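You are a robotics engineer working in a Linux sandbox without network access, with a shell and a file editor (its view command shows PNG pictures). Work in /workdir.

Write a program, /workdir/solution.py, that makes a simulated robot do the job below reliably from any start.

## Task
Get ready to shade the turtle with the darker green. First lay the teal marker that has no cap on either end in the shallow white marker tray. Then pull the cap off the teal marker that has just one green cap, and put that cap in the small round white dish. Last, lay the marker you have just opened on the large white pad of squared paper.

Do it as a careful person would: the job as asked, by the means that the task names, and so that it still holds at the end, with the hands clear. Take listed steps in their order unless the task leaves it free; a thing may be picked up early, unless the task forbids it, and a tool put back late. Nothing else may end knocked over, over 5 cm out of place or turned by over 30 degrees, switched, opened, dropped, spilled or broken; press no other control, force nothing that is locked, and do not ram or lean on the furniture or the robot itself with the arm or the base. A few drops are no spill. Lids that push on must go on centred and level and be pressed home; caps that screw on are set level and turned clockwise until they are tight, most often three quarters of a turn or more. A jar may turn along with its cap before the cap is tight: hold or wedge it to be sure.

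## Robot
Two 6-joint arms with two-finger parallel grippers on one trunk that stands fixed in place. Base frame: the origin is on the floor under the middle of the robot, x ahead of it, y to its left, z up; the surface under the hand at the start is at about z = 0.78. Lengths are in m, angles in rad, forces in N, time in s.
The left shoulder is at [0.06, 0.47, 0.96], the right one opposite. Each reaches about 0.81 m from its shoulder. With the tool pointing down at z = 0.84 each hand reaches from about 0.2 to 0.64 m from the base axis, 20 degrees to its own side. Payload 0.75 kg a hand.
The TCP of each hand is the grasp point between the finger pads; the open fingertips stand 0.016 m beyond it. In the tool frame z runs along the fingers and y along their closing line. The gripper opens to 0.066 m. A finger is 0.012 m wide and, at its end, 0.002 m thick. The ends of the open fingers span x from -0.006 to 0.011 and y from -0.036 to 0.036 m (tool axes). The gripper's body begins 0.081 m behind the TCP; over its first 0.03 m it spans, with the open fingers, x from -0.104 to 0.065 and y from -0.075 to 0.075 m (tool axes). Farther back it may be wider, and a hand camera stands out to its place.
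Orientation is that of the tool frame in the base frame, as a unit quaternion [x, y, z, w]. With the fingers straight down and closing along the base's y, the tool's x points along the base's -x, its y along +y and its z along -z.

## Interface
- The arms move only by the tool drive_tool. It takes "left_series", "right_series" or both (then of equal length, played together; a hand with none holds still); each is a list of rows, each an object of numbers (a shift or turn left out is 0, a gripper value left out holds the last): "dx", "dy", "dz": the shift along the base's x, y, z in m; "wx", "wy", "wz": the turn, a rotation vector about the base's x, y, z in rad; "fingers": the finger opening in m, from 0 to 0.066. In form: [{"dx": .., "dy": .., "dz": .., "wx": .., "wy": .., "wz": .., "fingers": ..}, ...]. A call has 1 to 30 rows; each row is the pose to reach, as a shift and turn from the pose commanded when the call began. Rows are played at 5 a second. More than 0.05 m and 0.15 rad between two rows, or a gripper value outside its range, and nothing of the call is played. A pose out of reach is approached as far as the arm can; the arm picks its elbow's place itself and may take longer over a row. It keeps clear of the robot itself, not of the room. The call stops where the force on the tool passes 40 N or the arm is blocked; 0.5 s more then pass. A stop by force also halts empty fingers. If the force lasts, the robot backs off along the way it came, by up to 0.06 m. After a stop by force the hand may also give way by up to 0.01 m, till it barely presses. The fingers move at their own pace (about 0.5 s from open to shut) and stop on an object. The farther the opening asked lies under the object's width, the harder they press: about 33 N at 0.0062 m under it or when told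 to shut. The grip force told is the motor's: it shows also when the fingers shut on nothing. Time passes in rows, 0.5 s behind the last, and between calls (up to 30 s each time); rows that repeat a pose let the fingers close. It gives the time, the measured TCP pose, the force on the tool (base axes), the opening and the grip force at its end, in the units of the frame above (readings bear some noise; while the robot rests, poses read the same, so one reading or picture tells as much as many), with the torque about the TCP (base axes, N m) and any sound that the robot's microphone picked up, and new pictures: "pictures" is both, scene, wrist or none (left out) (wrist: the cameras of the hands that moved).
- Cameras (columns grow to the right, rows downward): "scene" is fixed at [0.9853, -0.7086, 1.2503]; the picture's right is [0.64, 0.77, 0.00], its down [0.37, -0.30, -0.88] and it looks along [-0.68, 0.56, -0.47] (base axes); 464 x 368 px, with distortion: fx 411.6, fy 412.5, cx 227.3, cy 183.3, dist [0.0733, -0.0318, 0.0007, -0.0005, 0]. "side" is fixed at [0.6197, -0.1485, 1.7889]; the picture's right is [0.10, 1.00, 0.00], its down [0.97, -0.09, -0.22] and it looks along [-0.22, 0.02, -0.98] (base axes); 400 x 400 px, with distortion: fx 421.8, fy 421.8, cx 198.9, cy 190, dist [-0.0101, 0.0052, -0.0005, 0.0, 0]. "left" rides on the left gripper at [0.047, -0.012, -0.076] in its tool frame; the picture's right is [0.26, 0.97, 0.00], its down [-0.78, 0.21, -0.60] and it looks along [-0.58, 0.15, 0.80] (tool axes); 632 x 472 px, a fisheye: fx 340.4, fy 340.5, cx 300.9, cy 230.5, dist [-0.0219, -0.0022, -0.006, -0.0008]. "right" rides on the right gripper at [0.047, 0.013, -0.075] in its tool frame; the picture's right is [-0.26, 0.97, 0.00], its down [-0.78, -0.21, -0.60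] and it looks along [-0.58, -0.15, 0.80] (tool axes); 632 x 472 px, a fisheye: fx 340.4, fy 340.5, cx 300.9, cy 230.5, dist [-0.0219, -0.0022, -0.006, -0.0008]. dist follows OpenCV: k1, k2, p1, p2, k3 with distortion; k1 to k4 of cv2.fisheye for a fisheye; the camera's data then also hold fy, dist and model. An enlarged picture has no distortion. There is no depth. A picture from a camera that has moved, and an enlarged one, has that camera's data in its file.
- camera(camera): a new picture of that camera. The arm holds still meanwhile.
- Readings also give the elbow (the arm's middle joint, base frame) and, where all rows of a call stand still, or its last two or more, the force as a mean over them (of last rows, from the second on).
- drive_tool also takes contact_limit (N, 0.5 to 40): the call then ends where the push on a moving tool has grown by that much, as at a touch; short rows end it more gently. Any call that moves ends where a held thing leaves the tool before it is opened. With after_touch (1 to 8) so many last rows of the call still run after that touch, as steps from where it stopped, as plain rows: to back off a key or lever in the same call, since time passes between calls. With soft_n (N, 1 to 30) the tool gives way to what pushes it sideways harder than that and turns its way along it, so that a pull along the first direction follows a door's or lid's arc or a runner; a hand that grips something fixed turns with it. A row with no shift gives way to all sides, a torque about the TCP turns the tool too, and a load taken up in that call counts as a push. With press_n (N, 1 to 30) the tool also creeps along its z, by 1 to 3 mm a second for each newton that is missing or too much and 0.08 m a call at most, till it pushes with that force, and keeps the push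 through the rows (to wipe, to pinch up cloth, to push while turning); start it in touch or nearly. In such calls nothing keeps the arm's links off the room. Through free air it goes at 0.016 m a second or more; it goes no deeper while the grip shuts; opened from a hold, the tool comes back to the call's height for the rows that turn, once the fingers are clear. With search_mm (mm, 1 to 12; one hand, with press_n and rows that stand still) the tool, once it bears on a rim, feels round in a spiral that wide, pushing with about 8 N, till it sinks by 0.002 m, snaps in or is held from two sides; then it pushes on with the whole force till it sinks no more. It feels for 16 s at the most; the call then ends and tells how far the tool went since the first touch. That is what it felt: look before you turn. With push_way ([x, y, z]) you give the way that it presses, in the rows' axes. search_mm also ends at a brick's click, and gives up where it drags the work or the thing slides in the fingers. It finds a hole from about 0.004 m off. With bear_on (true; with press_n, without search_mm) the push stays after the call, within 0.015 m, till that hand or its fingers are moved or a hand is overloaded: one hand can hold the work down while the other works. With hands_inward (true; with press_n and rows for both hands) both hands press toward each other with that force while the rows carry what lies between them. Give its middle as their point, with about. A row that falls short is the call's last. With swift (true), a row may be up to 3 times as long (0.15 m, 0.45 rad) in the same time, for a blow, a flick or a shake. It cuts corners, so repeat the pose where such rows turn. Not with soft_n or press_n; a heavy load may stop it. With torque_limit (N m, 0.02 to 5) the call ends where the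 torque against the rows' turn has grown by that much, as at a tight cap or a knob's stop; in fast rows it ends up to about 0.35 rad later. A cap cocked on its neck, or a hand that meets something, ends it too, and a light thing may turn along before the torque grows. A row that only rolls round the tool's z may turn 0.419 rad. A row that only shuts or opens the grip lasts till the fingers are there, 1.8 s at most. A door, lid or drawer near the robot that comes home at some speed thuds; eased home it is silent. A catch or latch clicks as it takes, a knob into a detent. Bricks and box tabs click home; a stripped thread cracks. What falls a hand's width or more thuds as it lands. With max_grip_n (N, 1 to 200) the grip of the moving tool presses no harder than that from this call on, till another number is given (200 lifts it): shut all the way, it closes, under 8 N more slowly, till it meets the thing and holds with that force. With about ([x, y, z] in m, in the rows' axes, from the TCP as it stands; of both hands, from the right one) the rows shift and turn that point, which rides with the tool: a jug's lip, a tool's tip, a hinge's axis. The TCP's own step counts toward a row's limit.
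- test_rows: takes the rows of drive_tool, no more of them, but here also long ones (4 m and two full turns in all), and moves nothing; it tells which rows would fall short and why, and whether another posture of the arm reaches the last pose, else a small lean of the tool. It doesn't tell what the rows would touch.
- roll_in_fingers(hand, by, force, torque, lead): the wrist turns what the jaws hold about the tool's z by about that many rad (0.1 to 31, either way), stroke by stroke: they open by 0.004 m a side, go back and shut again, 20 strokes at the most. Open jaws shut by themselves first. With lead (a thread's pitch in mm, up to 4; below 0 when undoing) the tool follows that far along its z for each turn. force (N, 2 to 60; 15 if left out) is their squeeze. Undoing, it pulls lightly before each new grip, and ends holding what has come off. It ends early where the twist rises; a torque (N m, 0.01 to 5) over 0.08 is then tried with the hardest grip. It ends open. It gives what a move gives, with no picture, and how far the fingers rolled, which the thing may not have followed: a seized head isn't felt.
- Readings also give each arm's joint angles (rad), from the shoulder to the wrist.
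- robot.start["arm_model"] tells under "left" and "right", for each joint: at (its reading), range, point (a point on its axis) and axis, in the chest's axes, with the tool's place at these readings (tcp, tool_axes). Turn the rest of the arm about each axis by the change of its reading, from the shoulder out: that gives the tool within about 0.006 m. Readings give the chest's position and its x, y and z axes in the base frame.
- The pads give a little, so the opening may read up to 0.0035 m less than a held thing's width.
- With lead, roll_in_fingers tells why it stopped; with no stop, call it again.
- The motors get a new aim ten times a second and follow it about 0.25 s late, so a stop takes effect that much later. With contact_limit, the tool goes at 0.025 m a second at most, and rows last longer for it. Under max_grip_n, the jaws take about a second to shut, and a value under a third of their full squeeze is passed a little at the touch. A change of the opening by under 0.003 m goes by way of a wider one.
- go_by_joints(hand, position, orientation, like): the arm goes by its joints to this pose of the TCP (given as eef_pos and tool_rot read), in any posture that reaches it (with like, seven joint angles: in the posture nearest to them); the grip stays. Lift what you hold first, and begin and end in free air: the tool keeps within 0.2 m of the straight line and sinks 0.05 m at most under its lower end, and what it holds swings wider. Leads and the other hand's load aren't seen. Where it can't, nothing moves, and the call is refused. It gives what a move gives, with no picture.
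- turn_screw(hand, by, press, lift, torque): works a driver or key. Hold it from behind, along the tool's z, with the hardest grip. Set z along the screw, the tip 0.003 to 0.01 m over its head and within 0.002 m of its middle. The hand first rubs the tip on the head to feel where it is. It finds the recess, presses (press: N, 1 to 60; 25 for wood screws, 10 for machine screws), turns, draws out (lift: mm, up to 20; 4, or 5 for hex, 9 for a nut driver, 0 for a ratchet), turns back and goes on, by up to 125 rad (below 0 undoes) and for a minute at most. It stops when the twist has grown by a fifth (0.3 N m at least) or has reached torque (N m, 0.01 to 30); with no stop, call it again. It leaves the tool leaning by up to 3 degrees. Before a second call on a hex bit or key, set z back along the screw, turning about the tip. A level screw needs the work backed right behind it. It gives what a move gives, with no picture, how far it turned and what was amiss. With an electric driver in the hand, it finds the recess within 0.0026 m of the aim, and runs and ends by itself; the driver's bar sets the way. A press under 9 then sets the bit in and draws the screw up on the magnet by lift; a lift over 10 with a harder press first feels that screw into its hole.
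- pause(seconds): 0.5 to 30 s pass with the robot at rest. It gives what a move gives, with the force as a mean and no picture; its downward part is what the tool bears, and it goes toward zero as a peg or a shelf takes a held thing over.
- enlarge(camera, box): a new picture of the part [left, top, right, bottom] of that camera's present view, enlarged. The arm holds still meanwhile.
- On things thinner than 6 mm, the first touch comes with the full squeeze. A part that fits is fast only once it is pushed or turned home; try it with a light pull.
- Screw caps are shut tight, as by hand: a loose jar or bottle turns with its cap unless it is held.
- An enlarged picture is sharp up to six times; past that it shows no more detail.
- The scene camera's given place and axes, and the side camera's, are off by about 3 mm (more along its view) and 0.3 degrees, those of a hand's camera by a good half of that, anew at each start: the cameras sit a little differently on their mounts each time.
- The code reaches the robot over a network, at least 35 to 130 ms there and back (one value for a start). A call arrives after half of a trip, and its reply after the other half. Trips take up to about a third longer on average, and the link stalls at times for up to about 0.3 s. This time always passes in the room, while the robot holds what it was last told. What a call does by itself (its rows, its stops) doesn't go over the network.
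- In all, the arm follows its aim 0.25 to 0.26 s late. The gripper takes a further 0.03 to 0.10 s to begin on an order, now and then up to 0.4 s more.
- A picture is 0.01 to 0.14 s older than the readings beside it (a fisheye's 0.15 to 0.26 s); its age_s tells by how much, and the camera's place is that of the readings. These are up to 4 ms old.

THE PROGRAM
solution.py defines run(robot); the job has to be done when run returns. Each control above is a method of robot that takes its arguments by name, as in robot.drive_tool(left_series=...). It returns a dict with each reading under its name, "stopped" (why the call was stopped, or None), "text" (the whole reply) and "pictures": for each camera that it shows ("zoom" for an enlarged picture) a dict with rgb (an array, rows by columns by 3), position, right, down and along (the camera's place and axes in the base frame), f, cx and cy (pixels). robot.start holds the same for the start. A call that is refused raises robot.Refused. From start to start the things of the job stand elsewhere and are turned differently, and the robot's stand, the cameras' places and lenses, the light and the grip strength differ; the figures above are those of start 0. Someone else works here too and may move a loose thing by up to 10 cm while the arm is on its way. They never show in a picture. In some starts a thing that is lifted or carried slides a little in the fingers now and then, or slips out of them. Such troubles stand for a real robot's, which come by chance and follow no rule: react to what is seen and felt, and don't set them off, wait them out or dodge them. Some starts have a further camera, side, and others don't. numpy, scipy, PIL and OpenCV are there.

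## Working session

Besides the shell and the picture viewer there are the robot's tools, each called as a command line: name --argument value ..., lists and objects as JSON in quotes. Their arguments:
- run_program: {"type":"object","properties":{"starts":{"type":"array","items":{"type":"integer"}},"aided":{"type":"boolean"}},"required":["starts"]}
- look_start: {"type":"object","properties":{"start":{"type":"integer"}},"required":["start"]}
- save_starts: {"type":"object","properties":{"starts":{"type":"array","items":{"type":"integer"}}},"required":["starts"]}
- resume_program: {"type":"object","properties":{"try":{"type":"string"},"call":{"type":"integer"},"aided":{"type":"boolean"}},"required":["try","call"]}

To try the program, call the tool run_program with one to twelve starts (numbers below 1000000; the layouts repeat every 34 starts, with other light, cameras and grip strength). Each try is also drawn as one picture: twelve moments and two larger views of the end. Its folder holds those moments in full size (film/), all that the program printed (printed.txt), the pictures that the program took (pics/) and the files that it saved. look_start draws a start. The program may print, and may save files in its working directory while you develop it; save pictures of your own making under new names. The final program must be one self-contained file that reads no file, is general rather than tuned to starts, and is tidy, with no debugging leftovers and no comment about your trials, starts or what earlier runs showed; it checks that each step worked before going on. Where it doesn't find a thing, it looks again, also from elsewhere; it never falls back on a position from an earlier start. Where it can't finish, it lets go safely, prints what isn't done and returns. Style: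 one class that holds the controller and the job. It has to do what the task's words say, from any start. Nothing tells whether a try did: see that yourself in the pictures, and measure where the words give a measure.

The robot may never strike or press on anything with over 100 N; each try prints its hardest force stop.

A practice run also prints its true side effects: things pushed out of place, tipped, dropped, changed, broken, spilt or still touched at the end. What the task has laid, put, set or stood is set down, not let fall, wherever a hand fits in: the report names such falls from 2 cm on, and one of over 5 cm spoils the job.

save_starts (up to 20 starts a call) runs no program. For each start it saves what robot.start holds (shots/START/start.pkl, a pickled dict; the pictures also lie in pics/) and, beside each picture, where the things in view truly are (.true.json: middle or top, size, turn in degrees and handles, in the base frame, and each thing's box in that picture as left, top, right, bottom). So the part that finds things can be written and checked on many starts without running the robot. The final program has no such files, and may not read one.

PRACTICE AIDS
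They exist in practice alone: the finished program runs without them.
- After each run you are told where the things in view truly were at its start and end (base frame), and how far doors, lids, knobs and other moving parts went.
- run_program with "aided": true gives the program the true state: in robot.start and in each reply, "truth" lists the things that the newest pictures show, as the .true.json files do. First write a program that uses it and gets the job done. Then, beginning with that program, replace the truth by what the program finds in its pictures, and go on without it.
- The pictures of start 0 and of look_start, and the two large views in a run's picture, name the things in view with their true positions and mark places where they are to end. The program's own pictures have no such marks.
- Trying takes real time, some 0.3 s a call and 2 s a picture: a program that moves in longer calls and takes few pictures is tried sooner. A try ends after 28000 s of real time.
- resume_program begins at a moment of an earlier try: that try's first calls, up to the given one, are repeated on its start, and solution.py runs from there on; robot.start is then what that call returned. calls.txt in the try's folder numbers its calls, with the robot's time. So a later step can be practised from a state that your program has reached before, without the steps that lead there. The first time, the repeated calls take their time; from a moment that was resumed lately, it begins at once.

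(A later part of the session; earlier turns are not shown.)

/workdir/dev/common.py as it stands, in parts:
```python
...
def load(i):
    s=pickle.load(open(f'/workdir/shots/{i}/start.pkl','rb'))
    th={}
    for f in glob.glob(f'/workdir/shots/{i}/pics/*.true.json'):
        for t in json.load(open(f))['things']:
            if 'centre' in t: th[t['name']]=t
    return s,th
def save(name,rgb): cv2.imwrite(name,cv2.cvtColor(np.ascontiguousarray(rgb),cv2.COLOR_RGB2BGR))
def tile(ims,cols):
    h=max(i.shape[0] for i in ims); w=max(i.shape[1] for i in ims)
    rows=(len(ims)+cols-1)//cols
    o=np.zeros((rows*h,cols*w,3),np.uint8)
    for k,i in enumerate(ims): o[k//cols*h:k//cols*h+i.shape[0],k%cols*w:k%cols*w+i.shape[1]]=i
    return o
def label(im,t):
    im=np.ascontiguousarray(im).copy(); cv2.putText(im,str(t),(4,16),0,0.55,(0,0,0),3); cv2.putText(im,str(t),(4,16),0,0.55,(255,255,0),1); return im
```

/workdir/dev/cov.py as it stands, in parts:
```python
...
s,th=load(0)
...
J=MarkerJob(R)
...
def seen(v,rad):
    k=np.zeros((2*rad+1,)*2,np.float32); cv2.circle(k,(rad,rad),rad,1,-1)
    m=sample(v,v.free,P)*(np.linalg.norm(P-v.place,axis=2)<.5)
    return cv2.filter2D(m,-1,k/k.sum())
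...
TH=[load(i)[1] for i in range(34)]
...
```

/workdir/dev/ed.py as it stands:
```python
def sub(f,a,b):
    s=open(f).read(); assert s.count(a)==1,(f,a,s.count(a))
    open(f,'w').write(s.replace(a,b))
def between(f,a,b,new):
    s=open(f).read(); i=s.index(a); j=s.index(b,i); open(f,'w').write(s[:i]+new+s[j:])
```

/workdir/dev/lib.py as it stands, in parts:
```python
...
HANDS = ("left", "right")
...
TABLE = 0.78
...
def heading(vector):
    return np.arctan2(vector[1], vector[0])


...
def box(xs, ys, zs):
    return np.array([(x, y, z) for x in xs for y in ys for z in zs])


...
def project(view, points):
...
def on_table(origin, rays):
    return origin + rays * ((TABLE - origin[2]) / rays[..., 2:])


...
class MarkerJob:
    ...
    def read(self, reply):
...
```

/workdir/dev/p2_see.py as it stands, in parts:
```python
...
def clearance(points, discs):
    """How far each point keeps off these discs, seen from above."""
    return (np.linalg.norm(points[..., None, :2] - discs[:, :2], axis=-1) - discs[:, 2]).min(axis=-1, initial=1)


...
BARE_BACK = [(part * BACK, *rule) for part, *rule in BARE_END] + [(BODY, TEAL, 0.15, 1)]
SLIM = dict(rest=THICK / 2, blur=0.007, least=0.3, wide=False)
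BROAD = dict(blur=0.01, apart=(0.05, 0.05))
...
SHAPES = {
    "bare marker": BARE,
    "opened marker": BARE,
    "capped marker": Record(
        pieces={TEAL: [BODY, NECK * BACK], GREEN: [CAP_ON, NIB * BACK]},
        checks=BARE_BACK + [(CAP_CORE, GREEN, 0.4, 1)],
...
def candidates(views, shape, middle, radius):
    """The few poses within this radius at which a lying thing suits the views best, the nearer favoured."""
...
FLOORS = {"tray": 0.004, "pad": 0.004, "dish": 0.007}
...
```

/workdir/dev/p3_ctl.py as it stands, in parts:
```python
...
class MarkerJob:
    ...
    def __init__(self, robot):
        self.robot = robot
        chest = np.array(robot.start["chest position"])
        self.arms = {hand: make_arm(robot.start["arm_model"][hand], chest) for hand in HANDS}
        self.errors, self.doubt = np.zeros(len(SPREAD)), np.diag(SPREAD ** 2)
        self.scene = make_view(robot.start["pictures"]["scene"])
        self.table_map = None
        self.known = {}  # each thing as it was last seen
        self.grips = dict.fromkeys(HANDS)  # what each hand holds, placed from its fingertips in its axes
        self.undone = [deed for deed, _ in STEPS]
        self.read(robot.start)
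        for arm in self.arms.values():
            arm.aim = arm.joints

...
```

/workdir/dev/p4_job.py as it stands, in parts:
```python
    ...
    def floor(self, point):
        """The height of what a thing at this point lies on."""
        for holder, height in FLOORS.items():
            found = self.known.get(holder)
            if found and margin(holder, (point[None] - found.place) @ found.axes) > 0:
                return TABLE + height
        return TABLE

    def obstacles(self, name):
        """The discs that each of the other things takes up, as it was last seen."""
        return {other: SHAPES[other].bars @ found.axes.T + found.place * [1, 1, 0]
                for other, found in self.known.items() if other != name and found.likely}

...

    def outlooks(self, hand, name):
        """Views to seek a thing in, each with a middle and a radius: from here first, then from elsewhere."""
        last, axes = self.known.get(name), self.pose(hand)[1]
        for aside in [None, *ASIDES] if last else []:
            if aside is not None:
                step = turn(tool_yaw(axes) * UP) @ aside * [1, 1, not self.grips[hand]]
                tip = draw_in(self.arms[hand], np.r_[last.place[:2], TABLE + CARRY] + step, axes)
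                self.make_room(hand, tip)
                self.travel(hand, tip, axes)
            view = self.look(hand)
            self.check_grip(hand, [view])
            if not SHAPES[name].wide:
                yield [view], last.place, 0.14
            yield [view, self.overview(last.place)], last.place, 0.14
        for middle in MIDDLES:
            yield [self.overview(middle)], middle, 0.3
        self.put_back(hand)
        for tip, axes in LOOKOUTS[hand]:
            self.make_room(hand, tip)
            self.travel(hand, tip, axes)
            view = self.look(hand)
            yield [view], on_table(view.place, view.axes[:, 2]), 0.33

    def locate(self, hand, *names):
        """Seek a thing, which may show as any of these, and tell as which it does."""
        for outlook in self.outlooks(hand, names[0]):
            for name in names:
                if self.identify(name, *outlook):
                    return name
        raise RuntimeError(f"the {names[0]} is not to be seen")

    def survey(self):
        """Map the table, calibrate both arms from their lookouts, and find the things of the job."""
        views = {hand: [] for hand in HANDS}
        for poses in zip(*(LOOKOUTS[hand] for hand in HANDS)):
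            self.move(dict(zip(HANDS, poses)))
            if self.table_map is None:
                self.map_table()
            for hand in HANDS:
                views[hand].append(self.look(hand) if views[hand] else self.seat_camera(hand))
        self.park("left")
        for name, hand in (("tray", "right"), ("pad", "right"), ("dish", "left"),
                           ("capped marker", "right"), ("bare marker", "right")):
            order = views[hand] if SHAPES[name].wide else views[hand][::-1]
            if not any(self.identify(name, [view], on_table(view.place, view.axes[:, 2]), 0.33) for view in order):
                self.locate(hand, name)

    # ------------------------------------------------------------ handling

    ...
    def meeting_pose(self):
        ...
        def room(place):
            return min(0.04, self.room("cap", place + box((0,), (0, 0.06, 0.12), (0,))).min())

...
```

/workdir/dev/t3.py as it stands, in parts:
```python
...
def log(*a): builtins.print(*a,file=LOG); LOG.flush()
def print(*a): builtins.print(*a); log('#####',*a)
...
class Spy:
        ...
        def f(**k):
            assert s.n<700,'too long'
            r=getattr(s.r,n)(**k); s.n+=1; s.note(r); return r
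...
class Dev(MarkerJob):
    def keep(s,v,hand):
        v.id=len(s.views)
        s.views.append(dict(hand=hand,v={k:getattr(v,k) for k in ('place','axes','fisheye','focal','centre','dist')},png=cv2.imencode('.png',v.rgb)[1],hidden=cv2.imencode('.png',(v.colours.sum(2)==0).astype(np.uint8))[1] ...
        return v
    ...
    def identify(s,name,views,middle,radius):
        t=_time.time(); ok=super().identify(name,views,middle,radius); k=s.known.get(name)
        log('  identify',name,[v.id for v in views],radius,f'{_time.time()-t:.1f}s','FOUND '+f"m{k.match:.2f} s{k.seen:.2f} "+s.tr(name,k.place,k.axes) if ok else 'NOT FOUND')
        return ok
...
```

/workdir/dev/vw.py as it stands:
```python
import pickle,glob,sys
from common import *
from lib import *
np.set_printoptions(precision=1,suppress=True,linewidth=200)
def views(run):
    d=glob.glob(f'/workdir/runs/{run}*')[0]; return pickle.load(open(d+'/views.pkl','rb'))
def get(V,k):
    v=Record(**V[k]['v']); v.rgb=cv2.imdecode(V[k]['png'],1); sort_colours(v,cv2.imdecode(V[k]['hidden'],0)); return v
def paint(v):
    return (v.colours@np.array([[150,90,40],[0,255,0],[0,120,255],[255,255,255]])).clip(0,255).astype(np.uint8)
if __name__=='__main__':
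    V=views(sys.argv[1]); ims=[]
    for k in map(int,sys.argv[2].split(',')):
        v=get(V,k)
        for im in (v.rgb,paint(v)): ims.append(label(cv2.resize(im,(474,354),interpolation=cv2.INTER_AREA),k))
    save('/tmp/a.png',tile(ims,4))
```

```bash
cd /workdir/dev && echo == 33; grep -E "identify capped" ../runs/014_start33/log.txt | head -3 | cut -c1-150; awk '/=== step None/{f=1} f' ../runs/014_start33/log.txt | cut -c1-130 | head -42; echo == 34;  awk '/=== step \(.left/{f=1} f' ../runs/014_start34/log.txt | cut -c1-130 | head -44; echo == 22; awk '/FAULT drop cap /{f=1} f' ../runs/014_start22/log.txt | grep -v "^   move" | cut -c1-130 | head -60
```

```text
== 33
  identify capped marker [7] 0.33 12.1s FOUND m0.33 s0.71 ERR [ -87.2 -443.3   -0.5] true yaw 0.0 tilt 90
  identify capped marker [27] 0.14 3.1s NOT FOUND
  identify capped marker [27, 28] 0.14 6.0s NOT FOUND
=== step None
   move left [ 320.  300. 1030.] yaw 170 err [-0.9  0.9  1. ] 0.7 F [2.1, -1.5, 6.8] op 0.0663 t 209.7
##### FAULT shift capped marker [ 4.  56.6  0. ]
   move right [ 340.4 -356.1  887.5] yaw -167 err [ 2.2 -0.8  5.5] 1.1 F [-6.2, -0.2, 1.8] op 0.0656 t 212.5
look 27 right call 97 [ 342.4 -357.2  892.8] [177.0, 0.19, 1.32] off [-0.3 -0.1 -0.2  1.1  1.7 -3.6] loc [-0.  -0.3 -0.6]
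      cand [ 327.2 -399.5  790.5] 0 m0.36 s0.99 no checked
      cand [ 324.1 -320.5  790.5] -0 m0.40 s0.98 no checked
      cand [ 325.3 -360.5  790.5] -1 m0.47 s0.94 no checked
      cand [ 450.7 -400.5  790.5] 179 m-0.01 s1.00 no checked
      cand [ 200.9 -402.4  790.5] 0 m-0.02 s0.28 no ?
      cand [ 320.9 -267.6  790.5] 1 m0.44 s0.43 likely ?
      cand [ 406.3 -344.4  790.5] -91 m0.17 s0.99 no checked
      cand [ 446.2 -374.5  790.5] -157 m0.04 s1.00 no checked
  identify capped marker [27] 0.14 3.1s NOT FOUND
      cand [ 326.6 -399.2  790.5] -0 m0.32 s1.00 no checked
      cand [ 334.8 -321.7  790.5] -2 m0.32 s1.00 no checked
      cand [ 321.2 -268.8  790.5] -1 m0.40 s0.97 no checked
      cand [ 324.7 -360.2  790.5] 178 m0.38 s1.00 no checked
      cand [ 326.7 -410.2  790.5] 11 m0.13 s1.00 no checked
      cand [ 447.  -382.   790.5] -165 m0.03 s1.00 no checked
      cand [ 449.3 -402.9  790.5] 176 m-0.00 s1.00 no checked
      cand [ 407.5 -349.4  790.5] -93 m0.15 s1.00 no checked
  identify capped marker [27, 28] 0.14 6.0s NOT FOUND
   move right [ 406.1 -366.2  884. ] yaw -168 err [ 0.2  0.6 -0.5] 0.4 F [-18.2, -4.9, -0.2] op 0.0656 t 224.6
look 29 right call 101 [ 406.9 -365.6  883.3] [151.0, 0.16, 2.31] off [-0.3 -0.  -0.2  1.1  1.7 -3.6] loc [ 0.3 -0.3 -0.8]
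      cand [ 326.2 -399.2  790.5] 0 m0.43 s0.74 likely ?
      cand [ 319.6 -268.8  790.5] -180 m0.42 s0.74 likely ?
      cand [ 449.5 -399.5  790.5] 180 m0.01 s1.00 no checked
      cand [ 335.7 -321.1  790.5] -1 m0.34 s0.77 no ?
      cand [ 305.4 -360.5  790.5] -179 m0.53 s0.63 likely ?
      cand [ 445.1 -374.2  790.5] -158 m0.04 s1.00 no checked
      cand [ 408.7 -348.5  790.5] -90 m0.21 s0.79 no ?
      cand [ 327.6 -411.5  790.5] 12 m0.07 s0.80 no ?
  identify capped marker [29] 0.14 2.9s NOT FOUND
      cand [ 325.9 -399.2  790.5] 0 m0.35 s0.99 no checked
      cand [ 320.6 -268.8  790.5] -179 m0.35 s0.97 no checked
      cand [ 335.7 -321.1  790.5] -1 m0.30 s0.99 no checked
      cand [ 331.  -372.1  790.5] -24 m0.02 s0.99 no checked
      cand [ 449.5 -399.5  790.5] 180 m0.01 s1.00 no checked
      cand [ 326.8 -411.1  790.5] 13 m0.13 s1.00 no checked
      cand [ 446.6 -381.5  790.5] -164 m0.03 s1.00 no checked
      cand [ 343.9 -350.2  790.5] -43 m0.10 s1.00 no checked
== 34
=== step ('left', 'cap', 'dish')
   move left [323.1 196.6 827. ] yaw -90 err [ 0.2 -0.3 -1. ] 0.3 F [12.7, -9.5, -4.9] op 0.013 t 283.2
look 34 left call 128 [324.8 196.7 825.6] [47.0, 0.12, 6.97] off [-2.3 -0.4 -0.   6.2 -0.6 -2.1] loc [ 1.5  0.3 -0.5]
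  grip left cap [34] OK m0.73 s0.57 shift [-2.3 -1.9  1.1] rot [ 0.  0. -0.] pitch 0.0 ERR [ 4.9 -1.6 -2.3] true yaw 180.0 tilt 89
      cand [322.4 200.6 813. ] 0 m0.96 s0.60 likely checked
  identify dish [34] 0.14 0.0s FOUND m0.96 s0.60 ERR [ 5.4 -1.4  0. ] true yaw -169.0 tilt 0
   move left [324.3 199.8 800.4] yaw -90 err [0.4 0.7 2. ] 0.5 F [3.1, -2.7, 6.1] op 0.013 t 287.5
   move left [324.3 199.8 792.4] yaw -90 err [-0.5 -0.7 -0.6] 0.5 F [-9.6, 8.2, 4.1] op 0.013 t 289.4
look 35 left call 132 [323.4 198.4 792.4] [15.0, 0.18, 1.41] off [-2.3 -0.4 -0.1  6.2 -0.6 -2. ] loc [0.7 0.  0. ]
  grip left cap [35] OK m0.69 s0.56 shift [-2.3 -1.9  1.2] rot [-0.  -0.   0.1] pitch -0.0 ERR [ 4.5 -1.8 -1.3] true yaw 179.0 til
      cand [322.1 200.4 813. ] 0 m0.97 s0.57 likely checked
  identify dish [35] 0.14 0.0s FOUND m0.97 s0.57 ERR [ 5.1 -1.6  0. ] true yaw -169.0 tilt 0
   TRUTH-MOVED dark green brush tip cap [0.317, 0.201, 0.798] 179.0 -> [0.319, 0.2, 0.794] 175.0
   fingers left 0.026 0.0262 0.0
   move left [324.1 196.8 870. ] yaw -91 err [-0.2  0.8 -1.6] 0.4 F [-2.2, 0.4, -9.4] op 0.0262 t 295.8
   move left [321.5 191.7 890.5] yaw -90 err [-0.9 -0.9  1.1] 0.3 F [0.8, -0.4, -8.9] op 0.0262 t 298.8
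   fingers left 0.066 0.0662 0.1
look 36 left call 138 [321.4 190.4 892.5] [169.0, 0.12, 2.19] off [-2.3 -0.4 -0.1  6.2 -0.6 -2. ] loc [ 0.8  0.3 -0.1]
      cand [323.6 197.4 793.5] 85 m0.71 s1.00 likely checked
  identify cap [36] 0.14 0.3s NOT FOUND
      cand [323.6 198.  793.5] 85 m0.42 s1.00 likely checked
      cand [304.4 237.1 793.5] 141 m0.11 s1.00 no checked
  identify cap [36, 37] 0.14 1.4s NOT FOUND
   move left [352.1 268.9 884. ] yaw -90 err [-0.  -0.5  0.8] 0.4 F [3.1, -3.5, 2.4] op 0.0662 t 306.1
look 38 left call 142 [352.4 268.6 884. ] [147.0, 0.16, 7.13] off [-2.3 -0.4 -0.1  6.2 -0.6 -1.9] loc [ 1.4  0.5 -0.6]
      cand [323.3 197.4 793.5] 86 m0.74 s1.00 likely checked
  identify cap [38] 0.14 0.3s NOT FOUND
      cand [323.3 197.4 793.5] 86 m0.44 s1.00 likely checked
      cand [303.9 237.6 793.5] 140 m0.11 s1.00 no checked
  identify cap [38, 39] 0.14 1.0s NOT FOUND
   move left [291.1 139.4 954. ] yaw -90 err [-0.5  0.9  0.3] 0.4 F [-9.5, 11.8, -5.0] op 0.0662 t 312.5
look 40 left call 146 [289.3 139.9 955.3] [226.0, 0.14, 0.3] off [-2.3 -0.4 -0.1  6.2 -0.6 -1.9] loc [ 0.   0.3 -0. ]
      cand [323.4 197.5 793.5] 84 m0.68 s1.00 likely checked
  identify cap [40] 0.14 0.4s NOT FOUND
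      cand [323.4 197.5 793.5] 84 m0.41 s1.00 likely checked
      cand [305.4 238.5 793.5] 131 m0.11 s1.00 no checked
  identify cap [40, 41] 0.14 1.1s NOT FOUND
      cand [ 445.7 -449.7  790.5] 0 m0.64 s0.99 no checked
      cand [ 319.6 -451.6  790.5] 167 m0.48 s1.00 likely checked
      cand [ 558.4 -553.4  790.5] 85 m0.60 s0.78 likely ?
      cand [ 570.4 -543.7  790.5] 176 m0.60 s0.79 likely ?
      cand [ 457.8 -461.1  790.5] 96 m0.27 s1.00 no checked
      cand [ 436.4 -461.4  790.5] 95 m0.24 s0.99 no checked
      cand [ 462.  -333.2  790.5] 95 m0.12 s0.99 no checked
== 22
##### FAULT drop cap [382.4  31.5 825.4]
##### The cap has slipped out of the left hand.
##### Setback: a move was cut short.
   fingers left 0.066 0.0662 0.0
look 29 left call 107 [384.   32.9 885. ] [328.0, 0.19, 0.39] off [ 2.2  0.5 -0.5 -4.2 -2.7  4.6] loc [-0.3 -0.2 -0.1]
      cand [381.7   5.7 786.5] 80 m0.89 s1.00 likely checked
  identify cap [29] 0.14 0.3s FOUND m0.89 s1.00 ERR [ 5.7 -2.3 -0.5] true yaw -11.0 tilt 90
look 30 left call 109 [384.5  32.6 887. ] [336.0, 0.21, 0.24] off [ 2.2  0.5 -0.5 -4.2 -2.7  4.6] loc [-0.2 -0.2  0. ]
      cand [336.2 111.4 813. ] 0 m0.94 s0.96 likely checked
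  identify dish [30] 0.14 0.0s FOUND m0.94 s0.96 ERR [ 6.2 -2.6  0. ] true yaw 134.0 tilt 0
   fingers left 0.034 0.0341 0.1
look 31 left call 115 [381.6   7.9 852.9] [177.0, 0.12, 0.23] off [ 2.2  0.6 -0.5 -4.2 -2.7  4.6] loc [ 0.3  0.  -0.1]
      cand [381.4   5.7 786.5] 77 m0.91 s0.99 likely checked
  identify cap [31] 0.14 0.3s FOUND m0.91 s0.99 ERR [ 5.4 -2.3 -0.5] true yaw -11.0 tilt 90
look 32 left call 119 [383.4   7.8 812.8] [111.0, 0.11, 1.13] off [ 2.2  0.6 -0.6 -4.1 -2.7  4.6] loc [ 0.6  0.3 -0.2]
      cand [381.7   5.7 786.5] 78 m0.95 s0.99 likely checked
  identify cap [32] 0.14 0.3s FOUND m0.95 s0.99 ERR [ 5.7 -2.3 -0.5] true yaw -11.0 tilt 90
look 33 left call 123 [380.4   8.  781.3] [73.0, 0.21, 1.16] off [ 2.2  0.6 -0.6 -4.1 -2.7  4.5] loc [ 0.6  0.3 -0.2]
      cand [381.7   5.7 786.5] 79 m0.97 s0.95 likely checked
  identify cap [33] 0.14 0.3s FOUND m0.97 s0.95 ERR [ 5.7 -2.3 -0.5] true yaw -11.0 tilt 90
   fingers left 0.0 0.0131 33.1
look 34 left call 127 [383.    7.2 824.2] [109.0, 0.13, 0.43] off [ 2.2  0.6 -0.6 -4.1 -2.7  4.5] loc [ 0.4  0.  -0.1]
  grip left cap [34] OK m0.97 s0.56 shift [0.  0.7 1.6] rot [-0. -0.  0.] pitch -0.4 ERR [ 5.4 -2.9 -1.2] true yaw -11.0 tilt 90
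look 35 left call 130 [334.3 114.  826.4] [69.0, 0.23, 1.02] off [ 2.2  0.6 -0.5 -4.1 -2.7  4.5] loc [-0.5  0.2  0.2]
  grip left cap [35] OK m0.75 s0.57 shift [0.7 0.6 0.5] rot [ 0.  -0.   0.1] pitch -0.0 ERR [ 4.9 -2.8 -2.1] true yaw -20.0 tilt 9
      cand [336.2 111.6 813. ] 0 m0.97 s0.63 likely checked
  identify dish [35] 0.14 0.0s FOUND m0.97 s0.63 ERR [ 6.2 -2.4  0. ] true yaw 134.0 tilt 0
look 36 left call 134 [336.5 113.6 792.5] [42.0, 0.26, 0.23] off [ 2.2  0.6 -0.5 -4.1 -2.7  4.5] loc [ 0.  -0.2 -0.1]
  grip left cap [36] OK m0.72 s0.50 shift [0.  0.7 2. ] rot [-0. -0.  0.] pitch 0.2 ERR [ 6.5 -2.6 -0.5] true yaw -19.0 tilt 90
      cand [336.2 112.  813. ] 0 m0.96 s0.51 likely checked
  identify dish [36] 0.14 0.0s FOUND m0.96 s0.51 ERR [ 6.2 -2.   0. ] true yaw 134.0 tilt 0
   TRUTH-MOVED dark green brush tip cap [0.33, 0.114, 0.798] -19.0 -> [0.33, 0.113, 0.794] -21.0
   fingers left 0.026 0.026 0.1
   fingers left 0.066 0.066 0.1
look 37 left call 140 [333.  104.8 892.3] [231.0, 0.18, 2.12] off [ 2.2  0.6 -0.5 -4.1 -2.7  4.5] loc [-0.9 -0.1  0.2]
      cand [336.3 110.9 793.5] 71 m0.69 s1.00 likely checked
  identify cap [37] 0.14 0.3s NOT FOUND
      cand [335.8 109.4 793.5] 69 m0.63 s1.00 likely checked
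  identify cap [37, 38] 0.14 1.1s NOT FOUND
look 39 left call 144 [389.  166.7 886.7] [213.0, 0.16, 2.67] off [ 2.1  0.6 -0.5 -4.1 -2.8  4.5] loc [-0.8  0.5  0.5]
      cand [336.1 110.3 793.5] 69 m0.73 s1.00 likely checked
  identify cap [39] 0.14 0.2s NOT FOUND
      cand [335.8 109.9 793.5] 68 m0.64 s1.00 likely checked
  identify cap [39, 40] 0.14 0.5s NOT FOUND
look 41 left call 148 [288.7  65.5 953.8] [325.0, 0.19, 1.72] off [ 2.1  0.6 -0.5 -4.1 -2.8  4.5] loc [-0.8 -0.3 -0.2]
      cand [336.5 111.4 793.5] 72 m0.68 s1.00 likely checked
  identify cap [41] 0.14 0.3s NOT FOUND
      cand [336.4 109.2 793.5] 69 m0.63 s1.00 likely checked
  identify cap [41, 42] 0.14 1.5s NOT FOUND
      cand [ 392.8 -514.4  786.5] 0 m0.55 s0.93 likely ?
      cand [ 492.5 -595.   786.5] 82 m0.50 s1.00 no checked
      cand [ 586.4 -603.7  786.5] 82 m0.48 s1.00 no checked
      cand [ 549.9 -334.5  786.5] 55 m0.36 s1.00 likely checked
      cand [ 483.2 -312.9  786.5] 104 m0.23 s1.00 no checked
      cand [ 486.4 -357.5  786.5] 90 m0.21 s1.00 no checked
      cand [ 502.4 -605.3  786.5] 171 m0.46 s1.00 no checked
      cand [ 576.4 -593.8  786.5] 174 m0.42 s1.00 no checked
  identify cap [43] 0.3 0.7s NOT FOUND
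      cand [333.3  97.4 786.5] 70 m0.63 s1.00 likely checked
      cand [649.4  -2.6 786.5] 154 m0.78 s0.73 likely ?
```

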